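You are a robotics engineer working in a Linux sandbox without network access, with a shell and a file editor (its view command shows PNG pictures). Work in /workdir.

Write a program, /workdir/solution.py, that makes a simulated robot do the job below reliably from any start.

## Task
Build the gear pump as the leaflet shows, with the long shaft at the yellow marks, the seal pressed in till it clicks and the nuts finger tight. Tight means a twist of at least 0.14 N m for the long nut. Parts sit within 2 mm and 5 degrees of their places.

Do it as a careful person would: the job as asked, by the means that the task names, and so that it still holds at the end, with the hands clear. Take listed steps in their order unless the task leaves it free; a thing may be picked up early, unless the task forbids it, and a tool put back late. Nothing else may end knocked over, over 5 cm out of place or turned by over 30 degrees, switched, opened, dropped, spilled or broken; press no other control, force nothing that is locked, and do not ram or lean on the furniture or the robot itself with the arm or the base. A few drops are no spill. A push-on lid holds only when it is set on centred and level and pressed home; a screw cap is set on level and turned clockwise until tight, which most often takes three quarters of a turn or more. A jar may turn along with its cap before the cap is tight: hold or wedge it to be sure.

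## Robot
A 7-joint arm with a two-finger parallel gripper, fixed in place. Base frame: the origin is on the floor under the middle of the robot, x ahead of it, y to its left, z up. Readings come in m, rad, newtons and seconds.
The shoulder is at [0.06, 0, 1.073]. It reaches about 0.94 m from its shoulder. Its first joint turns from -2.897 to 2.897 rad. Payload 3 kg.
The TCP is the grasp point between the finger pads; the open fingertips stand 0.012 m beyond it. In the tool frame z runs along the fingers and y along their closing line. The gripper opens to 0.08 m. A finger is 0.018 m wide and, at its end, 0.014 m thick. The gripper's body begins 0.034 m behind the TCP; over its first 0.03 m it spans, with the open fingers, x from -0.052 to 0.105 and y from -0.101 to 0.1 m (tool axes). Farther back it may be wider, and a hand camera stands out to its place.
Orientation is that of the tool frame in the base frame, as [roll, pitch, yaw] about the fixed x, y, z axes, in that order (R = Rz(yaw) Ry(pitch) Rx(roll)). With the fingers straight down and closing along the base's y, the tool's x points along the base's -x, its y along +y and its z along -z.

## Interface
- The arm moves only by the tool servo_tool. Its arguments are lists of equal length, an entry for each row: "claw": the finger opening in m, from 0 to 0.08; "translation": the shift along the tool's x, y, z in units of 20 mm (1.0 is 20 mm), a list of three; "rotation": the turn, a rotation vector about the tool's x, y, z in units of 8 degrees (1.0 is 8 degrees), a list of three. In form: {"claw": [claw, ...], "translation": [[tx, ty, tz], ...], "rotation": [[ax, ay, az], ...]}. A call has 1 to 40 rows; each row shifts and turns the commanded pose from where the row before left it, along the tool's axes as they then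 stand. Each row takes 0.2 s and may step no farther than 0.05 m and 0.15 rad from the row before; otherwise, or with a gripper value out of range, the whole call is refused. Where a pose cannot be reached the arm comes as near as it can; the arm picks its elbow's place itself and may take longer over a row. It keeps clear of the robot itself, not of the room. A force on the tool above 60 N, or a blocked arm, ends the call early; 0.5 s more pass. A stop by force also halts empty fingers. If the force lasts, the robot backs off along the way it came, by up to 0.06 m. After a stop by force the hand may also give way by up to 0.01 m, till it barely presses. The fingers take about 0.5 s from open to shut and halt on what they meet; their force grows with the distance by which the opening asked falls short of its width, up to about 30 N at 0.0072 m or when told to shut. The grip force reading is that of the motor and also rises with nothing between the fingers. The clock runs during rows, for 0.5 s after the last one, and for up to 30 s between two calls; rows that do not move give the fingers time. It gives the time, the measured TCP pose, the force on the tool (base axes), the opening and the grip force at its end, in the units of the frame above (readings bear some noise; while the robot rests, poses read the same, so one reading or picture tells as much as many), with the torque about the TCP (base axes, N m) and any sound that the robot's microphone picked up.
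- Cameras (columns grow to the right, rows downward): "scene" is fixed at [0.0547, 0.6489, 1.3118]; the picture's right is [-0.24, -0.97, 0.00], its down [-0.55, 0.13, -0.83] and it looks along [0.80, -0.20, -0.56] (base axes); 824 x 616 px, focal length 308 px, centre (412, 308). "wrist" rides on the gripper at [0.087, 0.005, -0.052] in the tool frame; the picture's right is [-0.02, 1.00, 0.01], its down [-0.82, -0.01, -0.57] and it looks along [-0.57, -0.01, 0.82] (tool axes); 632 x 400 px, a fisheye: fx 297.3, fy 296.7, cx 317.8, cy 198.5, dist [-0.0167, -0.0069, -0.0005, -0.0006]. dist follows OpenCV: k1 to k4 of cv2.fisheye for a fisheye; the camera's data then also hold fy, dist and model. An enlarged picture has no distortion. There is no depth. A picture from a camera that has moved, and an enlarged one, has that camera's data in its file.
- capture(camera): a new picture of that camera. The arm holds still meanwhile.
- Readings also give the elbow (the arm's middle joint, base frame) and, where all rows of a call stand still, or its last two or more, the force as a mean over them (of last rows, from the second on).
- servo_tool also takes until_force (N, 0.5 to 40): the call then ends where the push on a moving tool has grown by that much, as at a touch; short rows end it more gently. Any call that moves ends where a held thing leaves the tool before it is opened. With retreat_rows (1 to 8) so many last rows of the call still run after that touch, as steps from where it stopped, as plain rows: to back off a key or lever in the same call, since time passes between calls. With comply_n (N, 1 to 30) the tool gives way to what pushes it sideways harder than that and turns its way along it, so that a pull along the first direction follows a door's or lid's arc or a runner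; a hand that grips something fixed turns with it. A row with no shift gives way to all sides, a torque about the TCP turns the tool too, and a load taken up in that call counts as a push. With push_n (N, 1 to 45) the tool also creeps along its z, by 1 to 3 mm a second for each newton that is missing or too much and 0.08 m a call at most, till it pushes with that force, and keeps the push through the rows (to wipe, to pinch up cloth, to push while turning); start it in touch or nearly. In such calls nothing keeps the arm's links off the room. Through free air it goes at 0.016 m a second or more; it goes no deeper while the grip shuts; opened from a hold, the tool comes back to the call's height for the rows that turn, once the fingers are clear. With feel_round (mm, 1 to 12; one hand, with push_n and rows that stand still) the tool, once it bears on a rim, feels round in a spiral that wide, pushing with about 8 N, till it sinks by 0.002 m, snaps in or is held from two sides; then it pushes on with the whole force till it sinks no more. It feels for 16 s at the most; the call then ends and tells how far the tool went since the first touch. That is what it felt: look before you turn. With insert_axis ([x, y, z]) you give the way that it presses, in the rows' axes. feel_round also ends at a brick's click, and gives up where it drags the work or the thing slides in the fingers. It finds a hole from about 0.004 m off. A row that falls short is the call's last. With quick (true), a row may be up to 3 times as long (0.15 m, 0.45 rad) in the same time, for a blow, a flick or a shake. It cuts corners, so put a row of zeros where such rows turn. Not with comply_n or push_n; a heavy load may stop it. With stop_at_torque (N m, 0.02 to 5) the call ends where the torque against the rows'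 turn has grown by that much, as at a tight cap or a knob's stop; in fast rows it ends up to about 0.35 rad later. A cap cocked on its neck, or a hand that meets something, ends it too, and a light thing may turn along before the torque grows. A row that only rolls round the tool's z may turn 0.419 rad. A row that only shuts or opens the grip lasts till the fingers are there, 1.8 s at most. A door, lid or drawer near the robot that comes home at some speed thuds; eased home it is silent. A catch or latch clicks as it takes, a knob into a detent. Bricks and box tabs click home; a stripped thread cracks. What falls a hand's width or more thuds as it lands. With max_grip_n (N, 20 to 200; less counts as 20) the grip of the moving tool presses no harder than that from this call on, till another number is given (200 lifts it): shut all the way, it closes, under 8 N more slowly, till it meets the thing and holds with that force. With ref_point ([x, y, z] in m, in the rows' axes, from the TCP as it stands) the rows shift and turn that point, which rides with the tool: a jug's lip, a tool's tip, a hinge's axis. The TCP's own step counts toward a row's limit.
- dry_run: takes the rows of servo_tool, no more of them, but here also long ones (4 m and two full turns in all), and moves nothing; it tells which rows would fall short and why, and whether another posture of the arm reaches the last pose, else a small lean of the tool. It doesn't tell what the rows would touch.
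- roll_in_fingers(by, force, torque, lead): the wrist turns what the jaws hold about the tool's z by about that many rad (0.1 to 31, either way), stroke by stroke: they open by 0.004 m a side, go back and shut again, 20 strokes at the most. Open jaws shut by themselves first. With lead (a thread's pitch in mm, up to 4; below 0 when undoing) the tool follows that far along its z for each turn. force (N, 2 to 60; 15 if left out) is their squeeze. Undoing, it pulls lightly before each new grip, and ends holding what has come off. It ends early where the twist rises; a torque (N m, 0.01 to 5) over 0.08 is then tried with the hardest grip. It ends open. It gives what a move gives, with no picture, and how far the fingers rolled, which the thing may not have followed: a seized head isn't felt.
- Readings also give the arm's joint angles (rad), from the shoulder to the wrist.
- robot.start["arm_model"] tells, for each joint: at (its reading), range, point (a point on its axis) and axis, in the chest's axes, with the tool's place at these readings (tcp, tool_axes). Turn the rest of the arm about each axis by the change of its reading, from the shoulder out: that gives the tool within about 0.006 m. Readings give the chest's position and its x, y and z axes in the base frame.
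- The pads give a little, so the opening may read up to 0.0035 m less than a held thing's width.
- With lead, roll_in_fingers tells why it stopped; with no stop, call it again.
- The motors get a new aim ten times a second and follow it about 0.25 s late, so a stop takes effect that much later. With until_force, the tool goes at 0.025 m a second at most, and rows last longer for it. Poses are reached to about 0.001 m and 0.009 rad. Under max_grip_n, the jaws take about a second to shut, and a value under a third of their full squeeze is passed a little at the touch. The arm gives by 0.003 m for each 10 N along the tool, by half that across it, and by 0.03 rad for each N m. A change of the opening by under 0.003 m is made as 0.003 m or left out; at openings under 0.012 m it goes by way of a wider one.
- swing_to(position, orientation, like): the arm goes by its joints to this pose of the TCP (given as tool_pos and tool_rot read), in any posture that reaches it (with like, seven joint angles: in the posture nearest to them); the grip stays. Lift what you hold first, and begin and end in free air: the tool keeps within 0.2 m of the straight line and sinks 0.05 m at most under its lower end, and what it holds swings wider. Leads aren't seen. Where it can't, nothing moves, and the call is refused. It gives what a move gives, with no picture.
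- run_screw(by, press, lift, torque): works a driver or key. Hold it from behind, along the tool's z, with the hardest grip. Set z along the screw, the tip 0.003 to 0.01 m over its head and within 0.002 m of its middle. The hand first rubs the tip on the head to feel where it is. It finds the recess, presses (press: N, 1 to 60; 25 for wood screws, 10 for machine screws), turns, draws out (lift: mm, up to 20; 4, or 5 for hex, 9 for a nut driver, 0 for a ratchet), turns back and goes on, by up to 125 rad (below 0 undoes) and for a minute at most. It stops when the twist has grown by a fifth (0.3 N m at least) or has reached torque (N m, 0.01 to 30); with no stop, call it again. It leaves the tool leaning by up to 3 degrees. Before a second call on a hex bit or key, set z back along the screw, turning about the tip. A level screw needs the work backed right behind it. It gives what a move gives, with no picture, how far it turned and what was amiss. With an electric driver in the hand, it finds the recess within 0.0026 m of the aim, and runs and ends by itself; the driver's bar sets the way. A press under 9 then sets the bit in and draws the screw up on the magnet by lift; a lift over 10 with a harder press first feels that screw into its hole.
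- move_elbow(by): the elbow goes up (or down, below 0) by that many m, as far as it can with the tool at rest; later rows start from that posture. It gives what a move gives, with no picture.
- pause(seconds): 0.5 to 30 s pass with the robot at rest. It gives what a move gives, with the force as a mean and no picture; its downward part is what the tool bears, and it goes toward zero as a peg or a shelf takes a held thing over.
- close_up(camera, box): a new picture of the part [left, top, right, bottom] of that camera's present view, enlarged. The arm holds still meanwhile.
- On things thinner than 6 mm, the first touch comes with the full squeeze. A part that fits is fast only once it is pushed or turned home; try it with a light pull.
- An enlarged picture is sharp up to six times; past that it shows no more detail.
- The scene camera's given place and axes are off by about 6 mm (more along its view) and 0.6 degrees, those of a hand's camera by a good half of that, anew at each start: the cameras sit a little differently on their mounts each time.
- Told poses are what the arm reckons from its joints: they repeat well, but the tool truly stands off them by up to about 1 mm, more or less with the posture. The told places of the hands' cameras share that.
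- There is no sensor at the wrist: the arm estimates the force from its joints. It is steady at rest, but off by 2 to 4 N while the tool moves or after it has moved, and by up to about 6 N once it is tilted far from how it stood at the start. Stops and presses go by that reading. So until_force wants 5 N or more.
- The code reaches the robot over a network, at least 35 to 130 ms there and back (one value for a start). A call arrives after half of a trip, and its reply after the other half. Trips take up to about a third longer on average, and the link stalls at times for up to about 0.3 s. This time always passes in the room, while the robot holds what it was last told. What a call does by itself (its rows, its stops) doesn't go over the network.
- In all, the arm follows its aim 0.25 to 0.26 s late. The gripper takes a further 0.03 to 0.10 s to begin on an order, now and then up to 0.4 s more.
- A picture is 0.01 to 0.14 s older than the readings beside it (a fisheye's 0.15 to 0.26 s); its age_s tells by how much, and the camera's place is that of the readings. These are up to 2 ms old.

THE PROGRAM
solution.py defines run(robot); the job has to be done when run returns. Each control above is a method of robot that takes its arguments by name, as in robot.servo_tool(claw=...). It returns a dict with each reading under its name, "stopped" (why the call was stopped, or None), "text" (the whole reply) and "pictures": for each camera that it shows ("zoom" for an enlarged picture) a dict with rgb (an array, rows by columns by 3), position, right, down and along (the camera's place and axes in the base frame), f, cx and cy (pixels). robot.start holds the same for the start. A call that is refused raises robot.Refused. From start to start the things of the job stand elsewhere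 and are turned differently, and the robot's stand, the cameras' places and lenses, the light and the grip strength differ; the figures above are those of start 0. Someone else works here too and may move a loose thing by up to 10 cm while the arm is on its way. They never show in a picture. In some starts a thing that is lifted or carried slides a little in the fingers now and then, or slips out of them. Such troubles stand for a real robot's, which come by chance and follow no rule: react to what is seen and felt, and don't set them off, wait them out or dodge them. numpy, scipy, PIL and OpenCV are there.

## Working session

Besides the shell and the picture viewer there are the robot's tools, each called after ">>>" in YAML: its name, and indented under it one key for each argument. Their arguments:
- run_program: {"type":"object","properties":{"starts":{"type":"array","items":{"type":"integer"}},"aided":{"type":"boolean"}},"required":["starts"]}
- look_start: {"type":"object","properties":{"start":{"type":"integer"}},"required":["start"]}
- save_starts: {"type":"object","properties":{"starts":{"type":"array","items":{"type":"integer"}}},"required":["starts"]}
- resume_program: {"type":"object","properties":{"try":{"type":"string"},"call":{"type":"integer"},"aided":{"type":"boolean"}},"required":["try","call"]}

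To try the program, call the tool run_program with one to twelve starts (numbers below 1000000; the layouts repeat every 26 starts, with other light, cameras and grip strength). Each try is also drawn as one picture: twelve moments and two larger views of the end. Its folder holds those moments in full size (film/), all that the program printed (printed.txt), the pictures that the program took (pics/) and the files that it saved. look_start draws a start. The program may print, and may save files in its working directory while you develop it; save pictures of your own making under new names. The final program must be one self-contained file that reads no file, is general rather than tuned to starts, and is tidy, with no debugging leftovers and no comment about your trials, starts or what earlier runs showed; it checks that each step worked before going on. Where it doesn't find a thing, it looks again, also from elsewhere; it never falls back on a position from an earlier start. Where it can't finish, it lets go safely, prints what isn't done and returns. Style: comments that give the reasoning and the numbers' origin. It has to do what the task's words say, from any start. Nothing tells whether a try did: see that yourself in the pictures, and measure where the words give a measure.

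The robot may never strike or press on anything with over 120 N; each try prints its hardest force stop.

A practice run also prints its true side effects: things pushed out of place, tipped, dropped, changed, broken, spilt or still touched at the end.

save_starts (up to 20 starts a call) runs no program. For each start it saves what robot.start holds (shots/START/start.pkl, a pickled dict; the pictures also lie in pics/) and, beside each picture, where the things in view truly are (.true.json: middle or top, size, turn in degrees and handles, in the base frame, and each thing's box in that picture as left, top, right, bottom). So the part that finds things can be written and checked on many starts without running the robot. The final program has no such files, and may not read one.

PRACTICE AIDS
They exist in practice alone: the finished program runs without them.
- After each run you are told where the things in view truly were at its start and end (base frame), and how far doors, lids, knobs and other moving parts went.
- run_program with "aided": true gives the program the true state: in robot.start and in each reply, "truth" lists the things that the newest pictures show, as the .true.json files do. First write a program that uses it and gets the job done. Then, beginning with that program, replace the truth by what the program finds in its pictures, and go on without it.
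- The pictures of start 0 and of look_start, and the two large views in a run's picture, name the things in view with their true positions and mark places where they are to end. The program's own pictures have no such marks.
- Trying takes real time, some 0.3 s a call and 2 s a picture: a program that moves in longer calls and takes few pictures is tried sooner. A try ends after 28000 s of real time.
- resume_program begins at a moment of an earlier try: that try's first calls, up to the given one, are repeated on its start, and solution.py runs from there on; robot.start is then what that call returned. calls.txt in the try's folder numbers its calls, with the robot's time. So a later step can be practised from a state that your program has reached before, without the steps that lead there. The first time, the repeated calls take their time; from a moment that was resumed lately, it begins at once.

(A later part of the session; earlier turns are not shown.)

```bash
cd /workdir && sed -n 1,330p solution.py
```

```text
"""Builds the gear pump on its jig, in the order of its leaflet.

All seeing is done with the hand camera, by fitting the parts' outlines to the edges in enlarged pictures.
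Views from all round the jig give its pose, the kit's scale and the camera's true place; a survey of the
board then finds the loose parts. Each part is looked at before it is gripped, in the fingers, and once it is
in its place. Press fits are pushed home with the fingertips, and the nuts are turned till they resist the grip.
A part that has slipped or been moved is looked for again, and stood up first if it has fallen over.

Lengths are in mm and angles in rad unless noted. On the jig and the board, u runs to the right and v away
from the robot, both from the middle of the rear cover's face.
"""
import itertools
from contextlib import suppress
from dataclasses import dataclass, replace

import cv2
import numpy as np
from numpy.linalg import norm
from scipy.optimize import least_squares
from scipy.spatial.transform import Rotation

# ------------------------------------------------------------------ geometry

X, Y, Z = np.eye(3)


def rot(vector):
    return cv2.Rodrigues(np.asarray(vector, float))[0]


def rotvec(R):
    return Rotation.from_matrix(R).as_rotvec()


def unit(v):
    return v / np.maximum(norm(v, axis=-1, keepdims=True), 1e-12)


def heading(v):
    return np.arctan2(v[1], v[0])


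def angle(a, b):
    return np.arctan2(norm(np.cross(a, b)), a @ b)


def wrap(a, period=2 * np.pi):
    return (a + period / 2) % period - period / 2


def aligning(a, b):
    """The shortest turn that takes direction a to direction b."""
    return rot(unit(np.cross(a, b)) * angle(a, b))


def down(yaw, pitch=0.0, roll=0.0):
    """Tool axes: fingers down, the camera's side toward yaw, then leant about the tool's y and x."""
    return rot(Z * yaw) @ rot(X * np.pi) @ rot(Y * pitch) @ rot(X * roll)


def grid(*axes):
    return np.stack(np.meshgrid(*axes, indexing="ij"), -1).reshape(-1, len(axes)).astype(float)


def span(low, high, step):
    return np.linspace(low, high, int(np.ceil((high - low) / step)) + 1)


class Pose:
    """A rigid placement; `pose @ points` and `pose @ pose` apply it, `pose + shift` moves it."""

    def __init__(self, p=(0, 0, 0), R=np.eye(3)):
        self.p, self.R = np.array(p, float), np.array(R, float)

    def __matmul__(self, other):
        if isinstance(other, Pose):
            return Pose(self @ other.p, self.R @ other.R)
        return self.p + np.asarray(other, float) @ self.R.T

    def __add__(self, shift):
        return Pose(self.p + shift, self.R)

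    @property
    def axis(self):
        return self.R[:, 2]

    def inv(self):
        return Pose(-self.p @ self.R, self.R.T)

    def turned(self, vector):
        """Turned about its own axes."""
        return Pose(self.p, self.R @ rot(vector))

    def nudged(self, x):
        """Moved in its own axes by x[:3] mm and x[3:6] mrad (units of like effect, for fitting)."""
        return self @ Pose(x[:3], rot(np.asarray(x[3:6]) / 1000))

    def twist(self):
        return np.r_[self.p, rotvec(self.R) * 1000]


@dataclass
class Box:
    pose: Pose
    half: np.ndarray

    def hides(self, eye, points):
        start = self.pose.inv() @ eye
        rays = self.pose.inv() @ points - start
        crossings = (np.array([-self.half, self.half]) - start)[:, None] / np.where(rays == 0, 1e-9, rays)
        return crossings.min(0).max(1).clip(0) < crossings.max(0).min(1).clip(None, 1)


def box(frame, low, high):
    low, high = np.array(low, float), np.array(high, float)
    return Box(frame @ Pose((low + high) / 2), abs(high - low) / 2)

# ------------------------------------------------------------------ the kit
# Dimensions were measured on rectified close-ups of the kit at its largest size. A kit is scaled as
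# a whole, and the scale is measured on the jig. A part's frame has its origin in the part's middle.
#
# An outline is an array with a row for each sample of an edge: its point, its tangent, two normals
# that both must face the camera for it to show, and, for the flank of a cylinder, a signed radius
# (the point is then on the axis).

STUDS = [(u, v) for v in (19, -19) for u in (-42, 42)]
BORES = [(-13.5, 0), (13.5, 0)]  # the first is the one that both yellow marks point at
DOWEL_HOLES = [(0, 21.5), (0, -21.5)]
STUD_TOP, MAT, TABLE = 62.5, -42.0, -50.0  # heights over the rear cover's face
MARKS = np.array([[(-26.2, -54.1), (-0.8, -54.1), (-13.5, -34.8)], [(-75.1, -16.2), (-75.1, 16.2), (-54.8, 0)]])
MARK_HEIGHT = -25.7


def edge(points, tangents, first=Z, second=None, radius=0.0):
    columns = np.broadcast_arrays(points, tangents, first, first if second is None else second)
    return np.c_[np.hstack(columns), np.full(len(points), radius)]


def spokes(n, phase=0.5):
    a = (np.arange(n) + phase) * 2 * np.pi / n
    return np.c_[np.cos(a), np.sin(a), np.zeros(n)]


def circle(centre, r, n=24):
    return edge(centre + spokes(n) * r, np.cross(Z, spokes(n)))


def hole(centre, r, chamfer, n=24):
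    out = spokes(n, 0)
    throat = edge(centre + out * r - Z * chamfer, np.cross(Z, out), Z, unit(Z - out))
    return np.r_[circle(centre, r + chamfer, n), throat]


def rod_end(z, r, chamfer, n=24):
    out = spokes(2 * n, 0.25)
    shoulder = out * r + Z * (z - chamfer), np.cross(Z, out)
    return np.r_[circle(Z * z, r - chamfer, n), edge(*shoulder, unit(Z + out))[::2], edge(*shoulder, out)[1::2]]


def flanks(r, low, high, n, free_end=0):
    """A cylinder's silhouette; for a shaft, free_end tells on which side of its gear it stands out."""
    return np.vstack([edge(np.linspace(low, high, n)[:, None] * Z, Z, Z * free_end, radius=side * r) for side in (1, -1)])


def polygon(corners, z, n, margin=0.2, lean=0.0):
    """The straight sides of a level polygon; lean turns the face that they bound outward."""
    corners = np.c_[np.asarray(corners)[:, :2], np.full(len(corners), z)]
    sides = []
    for a, b in zip(corners, np.roll(corners, -1, 0)):
        out = unit(np.cross(b - a, Z))
        out *= np.sign(out @ (a - corners.mean(0)))
        points = a + np.linspace(margin, 1 - margin, n)[:, None] * (b - a)
        sides.append(edge(points, unit(b - a), Z * np.cos(lean) + out * np.sin(lean)))
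    return np.vstack(sides)


def rectangle(u, v):
    return np.array([(u, v), (-u, v), (-u, -v), (u, -v)])


def both_ends(*outlines):
    top = np.vstack(outlines)
    return np.r_[top, top * np.r_[np.tile([1, 1, -1], 4), 1]]


def ring_outline(height, outer, outer_chamfer, inner, inner_chamfer):
    ends = both_ends(rod_end(height / 2, outer, outer_chamfer, 32), hole(Z * height / 2, inner, inner_chamfer, 32))
    return np.r_[ends, flanks(outer, -height / 3, height / 3, int(height / 2))]


def nut_outline():
    corner = spokes(6, 0)
    ribs = [edge(corner * 7.5 + Z * z, Z, corner) for z in span(-5, 5, 2)]
    ends = both_ends(hole(Z * 7, 4.3, 0.65), polygon(corner * 7.0, 7, 5),
                     polygon(corner * 7.5, 6.55, 3, lean=np.pi / 4), polygon(corner * 7.5, 6.55, 4, lean=np.pi / 2))
    return np.vstack([ends] + ribs)


def slab_outline(height, *holes):
    z = height / 2
    holes = [hole(np.r_[at, z], r, 0.8, 16 if r < 10 else 32) for places, r in ((STUDS, 4.5),) + holes for at in places]
    return np.vstack(holes + [polygon(rectangle(51.45, 28.5), z, 14),
                              polygon(rectangle(52, 29), 0.6 - z, 8, lean=np.pi / 2)])


def housing_outline():
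    rims = [hole(np.r_[at, 10], 16.4, 0.8, 40) for at in BORES]
    eight = [rim[rim[:, 0] * np.sign(at[0]) > 2] for rim, at in zip(rims, BORES)]
    return np.vstack([slab_outline(20, (DOWEL_HOLES, 4.2))] + eight)


def cover_outline():
    label = polygon(rectangle(12, 5.5) + (18, 0), 11, 5)
    return np.r_[slab_outline(22, (BORES[:1], 10.9)), label]


def gear_outline(height):
    foot, face = -height / 2, 36.7 - height / 2
    flank = np.array([(9.6, 1.5, face), (11.8, 1.72, face), (13.2, 1.65, face), (14.4, 1.2, face), (15.6, 0.55, face)])
    half = edge((flank[1:] + flank[:-1]) / 2, unit(np.diff(flank, axis=0)))
    tooth = np.r_[half, half * np.r_[np.tile([1, -1, 1], 4), 1]]
    teeth = [edge(tooth[:, :3] @ R.T, tooth[:, 3:6] @ R.T) for R in (rot(Z * k * np.pi / 5) for k in range(10))]
    tips = [edge(spokes(10, 0) * 15.8 + Z * (face - depth), Z, unit(spokes(10, 0) - 0.5 * Z)) for depth in (3, 8, 12, 17)]
    shafts = [both_ends(rod_end(-foot, 6, 1.2, 32)), flanks(6, face + 3, -foot - 3, 10, 1), flanks(6, foot + 2, foot + 10, 4, -1)]
    return np.vstack(teeth + tips + shafts)


def jig_outline():
    parts = [circle(np.r_[at, 0], 9.9, 48) for at in BORES] + [circle(np.r_[at, 0], 4.85) for at in DOWEL_HOLES]
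    parts += [circle(np.r_[at, STUD_TOP], 3.0) for at in STUDS]
    parts += [polygon(spokes(6, 0)[:, :2] * 5.5 + at, -24.65, 3) for at in rectangle(69, 49)]  # bolt heads
    return np.vstack(parts + [polygon(mark, MARK_HEIGHT, 12) for mark in MARKS])


def jig_silhouette():
    """Coarser edges, for views in which the pump or a held part hides most of the fine ones."""
    studs = [flanks(3.9, 4, 60, 15) + np.r_[at, np.zeros(11)] for at in STUDS]
    return np.vstack(studs + [polygon(rectangle(79.2, 59.2), MARK_HEIGHT, 24, 0.07)])


def scaled(outline, scale):
    return outline * np.r_[[scale] * 3, [1] * 9, scale]


@dataclass(eq=False)
class Kind:
    name: str
    size: np.ndarray
    grip: float  # its width between the fingers
    bite: float  # how much of its height, from the top, the fingers cover
    lean: float  # how far the hand may be pitched against its axis while fitting it
    drop: float  # how far above its home it may be let go: it must be well on its guide by then
    period: float  # the turn about its axis after which it is the same again; 0 if it is round
    two_way: bool  # whether either end may be up
    outline: np.ndarray

    @property
    def height(self):
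        return self.size[2]

    @property
    def slab(self):
        return self.size[0] > 1.5 * self.size[1]

    @property
    def pin(self):
        return self.height > 30

    @property
    def blur(self):
        """How far off a template may lie and still be matched."""
        return max(0.8, self.size[0] / 35)

    @property
    def hover(self):
        """From how far above its grip the hand looks at it."""
        return self.bite + 14

    @property
    def wobble(self):
        """About how far, in mrad, it may tilt over the mat's edge without toppling."""
        return min(200, 4000 / self.height)

    @property
    def sketch(self):
        return self.outline[::len(self.outline) // 260 * 2 + 1]

    @property
    def solids(self):
        """Its bulk as blocks or cylinders: the height of each one's middle, and its size."""
        if "gear" not in self.name:
            return [(0, self.size)]
        scale = self.grip / 12
        return [(0, np.r_[self.grip, self.grip, self.height]), (26.7 * scale - self.height / 2, np.r_[32, 32, 20] * scale)]

    def orientations(self, lying):
        """The ways in which it may rest, in turns fine enough for a template."""
        if lying:
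            whole, step = np.pi if self.two_way else 2 * np.pi, 4 * self.blur / self.size.max()
            return [rot(Z * yaw) @ rot(X * np.pi / 2) for yaw in span(0, whole, step)[1:]]
        return [rot(Z * yaw) for yaw in span(0, self.period, 4 * self.blur / self.size[0])[bool(self.period):]]

    def at_scale(self, scale):
        return replace(self, size=np.array(self.size) * scale, grip=self.grip * scale, bite=self.bite * scale,
                       outline=scaled(self.outline, scale))


KINDS = [
    Kind("bush", (18, 18, 13.5), 18, 5.5, 0.35, 10.5, 0, True, ring_outline(13.5, 9, 0.75, 6.2, 0.7)),
    Kind("dowel", (8, 8, 48), 8, 15, 0.5, 8, 0, True, np.r_[both_ends(rod_end(24, 4, 1)), flanks(4, -21, 21, 16)]),
    Kind("side plate", (104, 58, 4), 58, 9, 0.2, 17, np.pi, True, slab_outline(4, (DOWEL_HOLES, 4.2), (BORES, 6.3))),
    Kind("housing", (104, 58, 20), 58, 16, 0.2, 6, np.pi, True, housing_outline()),
    Kind("drive gear", (32, 32, 76), 12, 15, 0.35, 10, np.pi / 5, False, gear_outline(76)),
    Kind("idler gear", (32, 32, 53.6), 12, 12, 0.35, 10, np.pi / 5, False, gear_outline(53.6)),
    Kind("cover", (104, 58, 22), 58, 17, 0.2, 3, 2 * np.pi, False, cover_outline()),
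    Kind("seal", (21.5, 21.5, 10), 21.5, 6, 0.35, 7, 0, True, ring_outline(10, 10.75, 1.0, 6.3, 0.65)),
    Kind("washer", (18, 18, 4), 18, 5, 0.2, 5, 0, True, ring_outline(4, 9, 0.35, 4.4, 0.55)),
    Kind("nut", (15, 15, 14), 13, 12, 0, 5, np.pi / 3, True, nut_outline()),
]


@dataclass
class Step:
    name: str
    place: tuple
    home: float  # the height of the part's middle when it is home
    entry: float  # and when it first meets what guides it there


# The leaflet's steps; the nuts go on crosswise.
```

```bash
cd /workdir && sed -n 330,810p solution.py
```

```text
# The leaflet's steps; the nuts go on crosswise.
STEPS = [Step(name, place, home, entry) for name, places, home, entry in (
    ("bush", BORES, -7.5, 7),
    ("dowel", DOWEL_HOLES, 10, 24),
    ("side plate", [(0, 0)], 2, 64.5),
    ("housing", [(0, 0)], 14, 72.5),
    ("drive gear", BORES[:1], 25.3, 45.5),
    ("idler gear", BORES[1:], 13.8, 34),
    ("side plate", [(0, 0)], 25.8, 65.5),
    ("cover", [(0, 0)], 38.8, 74.5),
    ("seal", BORES[:1], 47, 68.5),
    ("washer", STUDS, 51.5, 64.5),
    ("nut", [STUDS[i] for i in (0, 3, 1, 2)], 60.6, 69.5),
) for place in places]

# ------------------------------------------------------------------ vision

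DIRECTIONS = 8  # edge directions told apart, 22.5 degrees each


def camera_pose(picture):
    u, _, vt = np.linalg.svd(np.c_[picture["right"], picture["down"], picture["along"]])
    return Pose(np.array(picture["position"]) * 1000, u @ vt)


def showing(outline, eye):
    """The points and tangents of an outline that show from eye, given in the outline's frame."""
    points, tangents, radius = outline[:, :3], outline[:, 3:6], outline[:, 12:]
    sight = unit(eye - points)
    across = np.cross(tangents, sight)
    # A face within 12 degrees of edge-on is too narrow for its two edges to be told apart.
    facing = np.minimum((outline[:, 6:9] * sight).sum(1), (outline[:, 9:12] * sight).sum(1))
    shows = np.where(radius[:, 0] == 0, facing > 0.2, (norm(across, axis=1) > 0.2) & (facing > -0.5))
    return (points + unit(across) * radius)[shows], tangents[shows]


class View:
    """An enlarged picture: these have no distortion, so a pinhole describes them."""

    def __init__(self, picture, correction):
        self.rgb = picture["rgb"]
        self.blockers = []  # boxes that hide what lies in or behind them
        self.told = camera_pose(picture)
        self.pose = self.told.nudged(correction)
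        self.f = picture["f"]
        self.centre = np.array([picture["cx"], picture["cy"]]) - 0.5
        self.size = np.array(self.rgb.shape[1::-1])
        self.smooth = cv2.GaussianBlur(self.rgb.astype(np.float32), (0, 0), 0.8)
        self.pyramid = []

    def project(self, points):
        q = (points - self.pose.p) @ self.pose.R
        return self.centre + self.f * q[..., :2] / np.maximum(q[..., 2:], 1)

    def rays(self, pixels):
        return np.c_[(pixels - self.centre) / self.f, np.ones(len(pixels))] @ self.pose.R.T

    def on_level(self, pixels, z):
        rays = self.rays(pixels)
        return self.pose.p + rays * (z - self.pose.p[2]) / np.minimum(rays[:, 2:], -0.05)

    def inside(self, pixels, margin=4):
        return ((pixels > margin) & (pixels < self.size - 1 - margin)).all(-1)

    def sees(self, points):
        seen = self.inside(self.project(points))
        for blocker in self.blockers:
            seen &= ~blocker.hides(self.pose.p, points)
        return seen

    def colours(self, pixels):
        at = pixels.astype(np.float32).reshape(-1, pixels.shape[-2], 2)
        found = cv2.remap(self.smooth, at, None, cv2.INTER_CUBIC, borderMode=cv2.BORDER_REPLICATE)
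        return found.reshape(pixels.shape[:-1] + (3,))

    def edge_map(self, level):
        """For each direction, how surely (0 to 255) such an edge runs within about 2**level pixels."""
        if not self.pyramid:
            gx, gy = (cv2.Sobel(self.smooth, -1, dx, 1 - dx, scale=0.25) for dx in (1, 0))
            xx, xy, yy = (cv2.transform(a * b, np.full((1, 3), 1 / 3)) for a, b in ((gx, gx), (gx, gy), (gy, gy)))
            faint = 16 + 6 * np.median((xx + yy)[::4, ::4])  # most pixels are blank, so their median is the grain
            layers = []
            for a in np.arange(DIRECTIONS) * 2 * np.pi / DIRECTIONS:
                match = (np.cos(a) * (yy - xx) - 2 * np.sin(a) * xy).clip(0) / (xx + yy + faint)
                layers.append((255 * match ** 2).astype(np.uint8))
            for _ in range(7):
                self.pyramid.append(np.array([cv2.GaussianBlur(m, (3, 3), 0) for m in layers]))
                layers = [cv2.dilate(m, np.ones((3, 3)))[::2, ::2] for m in layers]
        return self.pyramid[level]

    def agreement(self, pixels, directions, tolerance):
        """The share of an outline (last axis) that lies within about tolerance pixels of a like edge."""
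        level = int(np.clip(np.round(np.log2(max(tolerance, 1))), 0, 6))
        edges = self.edge_map(level)
        at = (pixels / 2 ** level + 0.5).astype(np.int32).clip(0, np.array(edges.shape[:0:-1]) - 1)
        return (edges[directions, at[..., 1], at[..., 0]] * self.inside(pixels)).mean(-1) / 255

    def trace(self, pose, points, tangents):
        """Where the points of a placed outline fall, and which way its edges run there."""
        pixels = self.project(pose @ points)
        return pixels, unit(self.project(pose @ (points + tangents * 0.05)) - pixels)

    def nearest_edges(self, pixels, normals, reach):
        """How far along each normal the nearest edge lies, in pixels; NaN where there is none."""
        steps = np.arange(-reach - 1.5, reach + 1.6, 0.5)
        profile = self.colours(pixels[:, None] + normals[:, None] * steps[:, None])
        slope = np.sqrt(((profile[:, 2:] - profile[:, :-2]) ** 2).mean(2))
        before, here, after = slope[:, :-2], slope[:, 1:-1], slope[:, 2:]
        peaks = (here >= before) & (here > after) & (here > 2) & self.inside(pixels)[:, None]
        offsets = steps[2:-2] + 0.25 * (before - after) / np.minimum(before - 2 * here + after, -1e-6)
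        best = np.arange(len(pixels)), (peaks * np.sqrt(here) * np.exp(-(steps[2:-2] / reach) ** 2)).argmax(1)
        return np.where(peaks[best], offsets[best], np.nan)


def direction_bins(along):
    return np.round(np.arctan2(along[:, 1], along[:, 0]) / np.pi * DIRECTIONS).astype(int) % DIRECTIONS


def visible(views, pose, outline):
    """For each view that shows some of the outline: the view, those points, their tangents and their share."""
    for view in views:
        points, tangents = showing(outline, pose.inv() @ view.pose.p)
        seen = view.sees(pose @ points)
        if seen.sum() > 5:
            yield view, points[seen], tangents[seen], seen.mean()


def match(views, pose, outline, tolerance=0.15):
    """How well (0 to 1) the outline, which is true to about 0.15 mm, fits; a view with little of it counts for less."""
    total = 0.0
    for view, points, tangents, share in visible(views, pose, outline):
        pixels, along = view.trace(pose, points, tangents)
        near = tolerance * view.f / norm(pose.p - view.pose.p)
        total += view.agreement(pixels, direction_bins(along), near) * min(1, 3 * share)
    return total / max(1, len(views))


def search(views, pose, outline, spread, samples):
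    """The best pose in a cloud that shrinks round its best members (the cross-entropy method)."""
    random = np.random.default_rng(0)
    cloud = random.normal(size=(samples, 6)) * spread
    centre = np.zeros(6)
    for _ in range(12):
        turns = Rotation.from_rotvec(cloud[:, 3:] / 1000).as_matrix()
        score, blur = -0.002 * ((cloud / spread) ** 2).sum(1), 0
        for view, points, tangents, _ in visible(views, pose.nudged(centre), outline):
            some = random.permutation(len(points))[:120]
            along = view.trace(pose.nudged(centre), points[some], tangents[some])[1]
            pixels = view.project(pose @ (points[some] @ turns.transpose(0, 2, 1) + cloud[:, None, :3]))
            scatter = pixels[:50].std(0).mean()
            score += view.agreement(pixels, direction_bins(along), scatter / 4) / len(views)
            blur = max(blur, scatter)
        best = cloud[np.argsort(-score)[:max(20, samples // 40)]]
        centre = best[0]
        if blur < 1.5:
            break
        steps = random.normal(size=(samples, len(best))) @ (best - best.mean(0)) / np.sqrt(len(best))
        cloud = best[random.integers(len(best) // 2, size=samples)] + 0.7 * steps
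        cloud[0] = centre
    return pose.nudged(centre)


def polish(views, pose, outline, prior, spread):
    """Gauss-Newton on the distances to the nearest edges, with Cauchy weights against stray ones."""
    for reach in (3, 3, 2, 2, 1.5, 1.5):
        rows, errors = [np.diag(1 / spread)], [-(prior.inv() @ pose).twist() / spread]
        for view, points, tangents, _ in visible(views, pose, outline):
            pixels, along = view.trace(pose, points, tangents)
            normals = along[:, ::-1] * (1, -1)
            offsets = view.nearest_edges(pixels, normals, reach)
            slopes = [((view.project(pose.nudged(d * 0.01) @ points) - pixels) * normals).sum(1) for d in np.eye(6)]
            found = np.isfinite(offsets)
            weights = 1 / np.hypot(1, offsets[found] * 3 / reach)
            rows.append(np.array(slopes).T[found] * 100 * weights[:, None])
            errors.append(offsets[found] * weights)
        pose = pose.nudged(np.linalg.lstsq(np.vstack(rows), np.concatenate(errors), rcond=None)[0])
    return pose


def fit(views, guess, outline, spread, samples=1000):
    """The outline's pose and its match; spread is the guess's uncertainty, in mm and mrad in its own axes."""
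    spread = np.array(spread, float)
    pose = polish(views, search(views, guess, outline, spread, samples), outline, guess, spread)
    return pose, match(views, pose, outline)


def yellow_patches(rgb, least_area):
    """Contours of the bright yellow patches that lie on a dark ground, as the jig's marks do."""
    r, g, b = cv2.split(cv2.GaussianBlur(rgb.astype(np.float32), (0, 0), 0.8))
    yellowness = (np.minimum(r, 1.2 * g) - b) / (r + g + b + 60)  # a ratio, so that dim light does no harm
    for level in (0.2, 0.12, 0.28):  # for neutral, bluish and yellowish light
        for contour in cv2.findContours((yellowness > level).astype(np.uint8), cv2.RETR_LIST, cv2.CHAIN_APPROX_NONE)[0]:
            if least_area < cv2.contourArea(contour) < 100 * least_area:
                inner = cv2.drawContours(np.zeros(r.shape, np.uint8), [contour], 0, 1, -1)
                rim = cv2.dilate(inner, np.ones((9, 9))) > cv2.dilate(inner, np.ones((3, 3)))
                if np.median(g[rim]) < 0.6 * np.median(g[inner > 0]):
                    yield contour[:, 0].astype(np.float32)


def jig_guesses(view, scale):
    """Level poses of the jig that explain a pair of yellow triangles; their spacing gives the distance."""
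    marks, triangles = MARKS * scale, []
    for patch in yellow_patches(view.rgb, 150):
        area, corners = cv2.minEnclosingTriangle(patch[:, None])
        if cv2.contourArea(patch) > 0.8 * area:
            triangles.append(view.on_level(corners[:, 0], view.pose.p[2] - 1) - view.pose.p)
    between = marks[1].mean(0) - marks[0].mean(0)
    for first, second in itertools.permutations(triangles, 2):
        seen = second.mean(0) - first.mean(0)
        depth, R = norm(between) / norm(seen), rot(Z * (heading(seen) - heading(between)))
        jig = Pose(view.pose.p + first.mean(0) * depth - R @ np.r_[marks[0].mean(0), MARK_HEIGHT * scale], R)
        corners = jig.inv() @ (view.pose.p + np.r_[first, second] * depth)
        if norm(corners[:, None, :2] - marks.reshape(-1, 2), axis=2).min(1).max() < 4:
            yield jig


def right_colour(view, kind, pose):
    """Brass and the seal's rubber are at least 0.24 warm, all else 0.1 at most; black parts are half as light as the mat."""
    core = spokes(12) * (kind.size[0] / 2 - 1.5) + Z * np.tile((-0.1, 0.2, 0.5), 4)[:, None] * kind.height
    r, g, b = view.colours(view.project(pose @ core)).T
    warm, dark = r - b > 0.16 * (r + g + b), g < 0.75 * np.median(view.rgb[::16, ::16, 1])
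    right = warm if kind.name in ("bush", "seal") else ~warm & dark if kind.name in ("dowel", "washer") else ~warm
    return right.mean() > 0.45 or right.any() and right.sum() > 0.45 * view.sees(pose @ core).sum()


def sightings(view, kind, orientations, z):
    """Scores and rough poses of likely parts with their middles near height z.

    Within a cell of about 45 mm the perspective hardly changes, so one template is slid over each cell.
    """
    pixel = (view.pose.p[2] - z) / -view.pose.axis[2] / view.f
    level = int(np.clip(np.round(np.log2(kind.blur / pixel)), 1, 5))
    shrink = 2 ** level
    cell, reach = int(45 / pixel / shrink), int(norm(kind.size) / pixel / shrink)
    edges = view.edge_map(level).astype(np.int16)
    edges -= edges.sum(0, dtype=np.int16) // (2 * DIRECTIONS)  # print and clutter have edges every way
    edges = np.pad(edges, [(0, 0)] + [(reach, reach + cell)] * 2)
    windows = np.lib.stride_tricks.sliding_window_view(edges, (cell, cell), (1, 2))
    for corner in grid(*(range(0, n // shrink, cell) for n in view.size)).astype(int):
        low, high = corner + reach // 2, corner + cell + 3 * reach // 2
        if (edges[:, low[1]:high[1], low[0]:high[0]] > 80).sum() < 2 * reach:
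            continue
        centre, best = view.on_level((corner + cell // 2)[None] * shrink, z)[0], (0.12, None)
        for R in orientations:
            pose = Pose(centre, R)
            pixels, along = view.trace(pose, *showing(kind.sketch, pose.inv() @ view.pose.p))
            at = (np.round(pixels / shrink).astype(int) + reach - cell // 2).clip(0, np.array(windows.shape[2:0:-1]) - 1)
            scores = windows[direction_bins(along), at[:, 1], at[:, 0]].sum(0, dtype=np.int32) / (255 * len(at) + 1)
            if scores.max() > best[0]:
                found = corner + np.unravel_index(scores.argmax(), scores.shape)[::-1]
                pose = Pose(view.on_level(found[None] * shrink, z)[0], R)
                best = (scores.max(), pose) if right_colour(view, kind, pose) else best
        if best[1]:
            yield best

# ------------------------------------------------------------------ the arm


class Trouble(Exception):
    """The job cannot go on; the message says what was seen or felt."""


class Setback(Trouble):
    """An attempt did not work, but another one may."""


class Lost(Setback):
    """A part is not where it was thought to be."""


def surface(low, high, step):
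    points = grid(*(span(a, b, step) for a, b in zip(low, high)))
    return points[((points == low) | (points == high)).any(1)]


# The hand in the tool's frame, measured on pictures of it: the body in three widening layers, the cable
# block, the camera, its bracket, the wrist's handle and the round wrist itself.
HAND = np.vstack([surface(low, high, step) for low, high, step in (
    ((-18, -102, -33), (18, 102, -33), 6), ((-20, -102, -48), (20, 102, -48), 7), ((-25, -102, -62), (25, 102, -62), 8),
    ((-54, -17, -80), (-29, 17, -43), 7), ((71, -10, -85), (112, 20, -45), 8), ((30, -17, -72), (72, 20, -72), 8),
    ((-105, -22, -150), (-45, 22, -118), 22))] + [spokes(20) * 48 + Z * z for z in (-97, -135, -175, -220)])
FINGER = np.r_[surface((-9, 0, -6), (9, 13.5, 12), 4.5), grid((-10, -5, 0, 5, 10), (17.5,), (-11,)),
               grid((-10, -5, 0, 5, 10), (21,), (-16,)), surface((-11, 0, -21), (11, 25, -21), 5.5)]


def hand_points(*openings):
    finger = np.vstack([FINGER + Y * opening / 2 for opening in openings])
    return np.r_[HAND, finger, finger * (1, -1, 1)]


class Arm:
    """The robot's controls in millimetres and whole poses."""

    def __init__(self, robot, start):
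        self.robot, self.sounds = robot, ""
        self.note(start)
        self.aim, self.claw = self.pose, min(80.0, self.width)
        self.lens = start["pictures"]["wrist"]
        self.mount = self.pose.inv() @ camera_pose(self.lens)
        self.correction = np.zeros(6)  # of the hand camera's told place, found by calibration
        model, chest = start["arm_model"], np.array(start["chest position"])
        self.home, self.limits, self.axes = (np.array(model[key]) for key in ("at", "range", "axis"))
        self.pivots = (np.array(model["point"]) + chest) * 1000
        self.tool_at_home = Pose((np.array(model["tcp"]) + chest) * 1000, np.array(model["tool_axes"]).T)
        self.shoulder = self.pivots[0]

    def note(self, reply):
        self.reply = reply
        self.pose = Pose(np.array(reply["tool_pos"]) * 1000, Rotation.from_euler("xyz", reply["tool_rot"]).as_matrix())
        self.joints = np.array(reply["joint angles"])
        self.width = reply["grip_width"] * 1000
        self.force, self.moment = np.array(reply["contact_force"]), np.array(reply["moment"])
        self.sounds += "".join(line for line in reply.get("text", "").splitlines() if line.startswith("heard"))

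    def kinematics(self, joints):
        """The tool's pose, the Jacobian (lengths in units of 300 mm, to weigh like angles) and the joints' places."""
        link, axes, pivots = Pose(), [], []
        for axis, pivot, turn in zip(self.axes, self.pivots, joints - self.home):
            axes.append(link.R @ axis)
            pivots.append(link @ pivot)
            R = link.R @ rot(axis * turn)
            link = Pose(pivots[-1] - R @ pivot, R)
        tool = link @ self.tool_at_home
        return tool, np.c_[np.cross(axes, tool.p - pivots) / 300, axes].T, pivots

    def posture(self, pose):
        """Joint angles that reach the pose with the elbow upright, or None."""
        bearing = heading(pose.p - self.shoulder)
        middle = self.limits[6].mean()
        roll = wrap(bearing + np.pi / 2 - heading(pose.R[:, 1]) - middle) + middle
        joints, free = np.array([bearing, 0.5, 0, 1.7, 0, 0.9, roll]), [0, 1, 3, 4, 5, 6]
        for _ in range(20):
            tool, jacobian, _ = self.kinematics(joints)
            error = np.r_[(pose.p - tool.p) / 300, rotvec(pose.R @ tool.R.T)]
            if norm(error) < 1e-3:
                # The elbow is straight at 0.47 rad; near there the arm cannot follow small moves.
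                within = (joints > self.limits[:, 0] + 0.1) & (joints < self.limits[:, 1] - 0.1)
                return joints if within.all() and joints[3] > 0.62 else None
            slopes = jacobian[:, free]
            step = np.linalg.solve(slopes.T @ slopes + 1e-4 * np.eye(6), slopes.T @ error)
            joints[free] += step / max(1, abs(step).max() / 0.4)
        return None

    def stretched(self, pose):
        """The pose, leant outward as little as brings it within reach, and its joint angles or None."""
        outward = unit(np.cross(pose.p - self.shoulder, Z))
        for lean in (0, 0.04, 0.1, 0.2):
            leant = Pose(pose.p, rot(outward * lean) @ pose.R)
            joints = self.posture(leant)
            if joints is not None:
                return leant, joints
        return pose, None

    def forearm(self, joints):
        """Points under the wrist and the forearm, which are up to 65 mm in radius."""
        pivots = self.kinematics(joints)[2]
        line = np.linspace(pivots[5], pivots[3], 12)[:8]
        return (line[:, None] + 65 * unit(grid((-1, 0, 1), (-1, 0, 1), (-0.7,)))).reshape(-1, 3)

    def swing(self, pose, joints):
        """By the joints, for long ways through free air: unlike rows, this keeps the elbow from drifting."""
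        angles = Rotation.from_matrix(pose.R).as_euler("xyz")
        try:
            self.note(self.robot.swing_to(position=(pose.p / 1000).tolist(), orientation=angles.tolist(), like=joints.tolist()))
        except self.robot.Refused:  # then rows have to trace the same way
            way = [self.kinematics(between)[0] for between in np.linspace(self.joints, joints, 7)[1:-1]]
            return next(filter(None, map(self.move, way + [pose])), None)
        self.aim = self.pose if self.reply["stopped"] else pose
        return self.reply["stopped"]

    def follow(self, poses, claws=None, **options):
        """One row for each pose; returns why the call stopped early, or None."""
        claws = [self.claw] * len(poses) if claws is None else claws
        steps = [before.inv() @ after for before, after in zip([self.aim] + poses, poses)]
        self.note(self.robot.servo_tool(claw=[claw / 1000 for claw in claws],
                                        translation=[(step.p / 20).round(7).tolist() for step in steps],
                                        rotation=[(rotvec(step.R) / np.radians(8)).round(7).tolist() for step in steps],
                                        **options))
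        # Rows add to the commanded pose, which a stop resets to the measured one.
        self.aim, self.claw = self.pose if self.reply["stopped"] else poses[-1], claws[-1]
        return self.reply["stopped"]

    def move(self, pose, step=20.0, claw=None, rest=0, **options):
        """In a straight line by rows of step mm, then still for rest rows."""
        self.claw = self.claw if claw is None else float(min(claw, 80))
        shift, spin = pose.p - self.aim.p, rotvec(self.aim.R.T @ pose.R)
        n = int(np.clip(np.ceil(max(norm(shift) / step, norm(spin) / 0.12)), 1, 40 - rest))
        poses = [self.aim.turned(spin * i / n) + shift * i / n for i in range(1, n)]
        return self.follow(poses + [pose] * (1 + rest), **options)

    def press(self, goal, limit, step=3.0):
        """Down the vertical through goal till there, a click, or limit newtons sink it no more; returns the way left.

        Under load the arm gives as if it turned about its shoulder, 0.7 mm for each newton at full reach,
        which would cock whatever it pushes. So the aim leads by that turn, and what error is left is trimmed.
        """
        hinge = np.cross(Z, goal.p - self.shoulder)
        shift, spin, idle, stalls = np.zeros(3), np.zeros(3), self.force[2], 0
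        left, self.sounds = self.pose.p[2] - goal.p[2], ""
        for _ in range(int(left / step) + 40):
            load = self.force[2] - idle
            if left < 0.4 or stalls == 3:
                break
            line = goal + Z * left
            error, twist = line.p - self.pose.p, rotvec(line.R @ self.pose.R.T)
            # The joints stick within 0.3 mm and 4 mrad; trimming that would only make them hunt.
            shift = (shift + 0.6 * (error - error.clip(-0.15, 0.15))).clip(-2.5, 2.5)
            spin = (spin + 0.5 * (twist - twist.clip(-0.004, 0.004))).clip(-0.015, 0.015)
            lag = self.pose.p[2] - self.aim.p[2]
            more = np.clip(0.5 * (limit - load), -step, step if load > 8 else min(step, left + 0.5))
            lead = 0.85 * (lag + more) if load > 4 else 0.0
            sag = rot(hinge * lead / (hinge @ hinge))
            aim = Pose(self.shoulder + sag @ (line.p - self.shoulder) + shift, rot(spin) @ sag @ line.R)
            stopped = self.move(aim + Z * (lead - lag - more), step=3, rest=1)
            was, left = left, self.pose.p[2] - goal.p[2]
            stalls = stalls + 1 if self.force[2] - idle > limit - 3 and was - left < 0.3 else 0
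            if stopped or self.sounds:
                break
        self.move(goal + Z * max(left, 0), step=5, rest=1)
        return left

    def jaws(self, opening, **options):
        self.move(self.aim, claw=opening, rest=2, **options)

    def rest(self):
        """The arm creeps for about a second after a move, and a picture is up to 0.26 s old."""
        self.note(self.robot.pause(seconds=0.8))

    @property
    def camera(self):
        return self.pose @ self.mount.nudged(self.correction)

    def facing(self, point, R, distance):
        """The pose with the tool's axes R from which the hand camera looks straight at the point."""
        return Pose(point - R @ (self.mount @ (Z * distance)), R)

    def bend(self, off):
        """How many pixels from the middle the fisheye draws a ray that is off rad from its axis."""
        return self.lens["f"] * off * (1 + sum(k * off ** (2 * i + 2) for i, k in enumerate(self.lens["dist"])))

    def sight(self, pixel):
        """The direction in which a pixel of the hand camera looks."""
        offset, angles = pixel - (self.lens["cx"], self.lens["cy"]), span(0, 1.4, 0.02)
        off = np.interp(norm(offset), self.bend(angles), angles)
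        return self.camera.R @ np.r_[unit(offset) * np.sin(off), np.cos(off)]

    def zoom(self, point, radius):
        """An enlarged picture from the hand camera of what lies within radius of the point."""
        lens, ray = self.lens, self.camera.inv() @ point
        size = np.array(lens["rgb"].shape[1::-1])
        half = np.clip(lens["f"] * np.arctan(radius / norm(ray)), size[0] / 12, size[1] / 2)  # sharp up to 6 times
        centre = ((lens["cx"], lens["cy"]) + self.bend(angle(ray, Z)) * unit(ray[:2])).clip(half, size - half)
        reply = self.robot.close_up(camera="wrist", box=np.r_[centre - half, centre + half].astype(int).tolist())
        view = View(reply["pictures"]["zoom"], self.correction)
        self.pose = view.told @ self.mount.inv()  # so that the picture and the pose are of one moment
        gap = self.width / 2 + 1
        for side in (1, -1):
            view.blockers += [box(self.pose, (-9, side * gap, -6), (9, side * (gap + 13), 12)),
                              box(self.pose, (-10, side * (gap + 2), -34), (10, side * (gap + 23), -6))]
        view.blockers.append(box(self.pose, (-17, -101, -90), (17, 101, -34)))
        return view


# ------------------------------------------------------------------ what is on the bench

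# The board with what is built onto it, in the frame of a jig that stands in its place there. A prism is:
# u, v, its turn, its two half sides, the radius by which it is grown all round, and the height of its top.
MAT_PRISM = (0, -96, 0, 398, 159, 0, MAT)
FIXTURES = ([(251.5, 7, 0, 104, 13, 0, -21)]  # the rack
            + [(u + side, 12, 0, 3.5, 18, 0, -34) for u in (-175, -315) for side in (-24, 24)]  # rails under the plates
            + [(u, -184, 0, 0, 0, 7, -34) for u in (-329, -277, -226, -174)])  # pegs under the washers
JIG_PRISMS = [(0, 0, 0, 80, 60, 0, -24.5), (0, 0, 0, 52, 29, 0, 0)] + [(*at, 0, 0, 0, 4, STUD_TOP) for at in STUDS]
LEAFLET = 87  # the leaflet's foot is at least this far behind the jig's middle
GOOD_MATCH = 0.33  # bare ground gives less than this, a part that is half hidden more
SURE_MATCH = 0.6  # print and parts of another kind give less than this
CLOSE_MATCH = 0.47  # and less than this from close by
FAINT_MATCH = 0.22  # a dark part between the dark pads still gives more than this


@dataclass(eq=False)
class Part:
```

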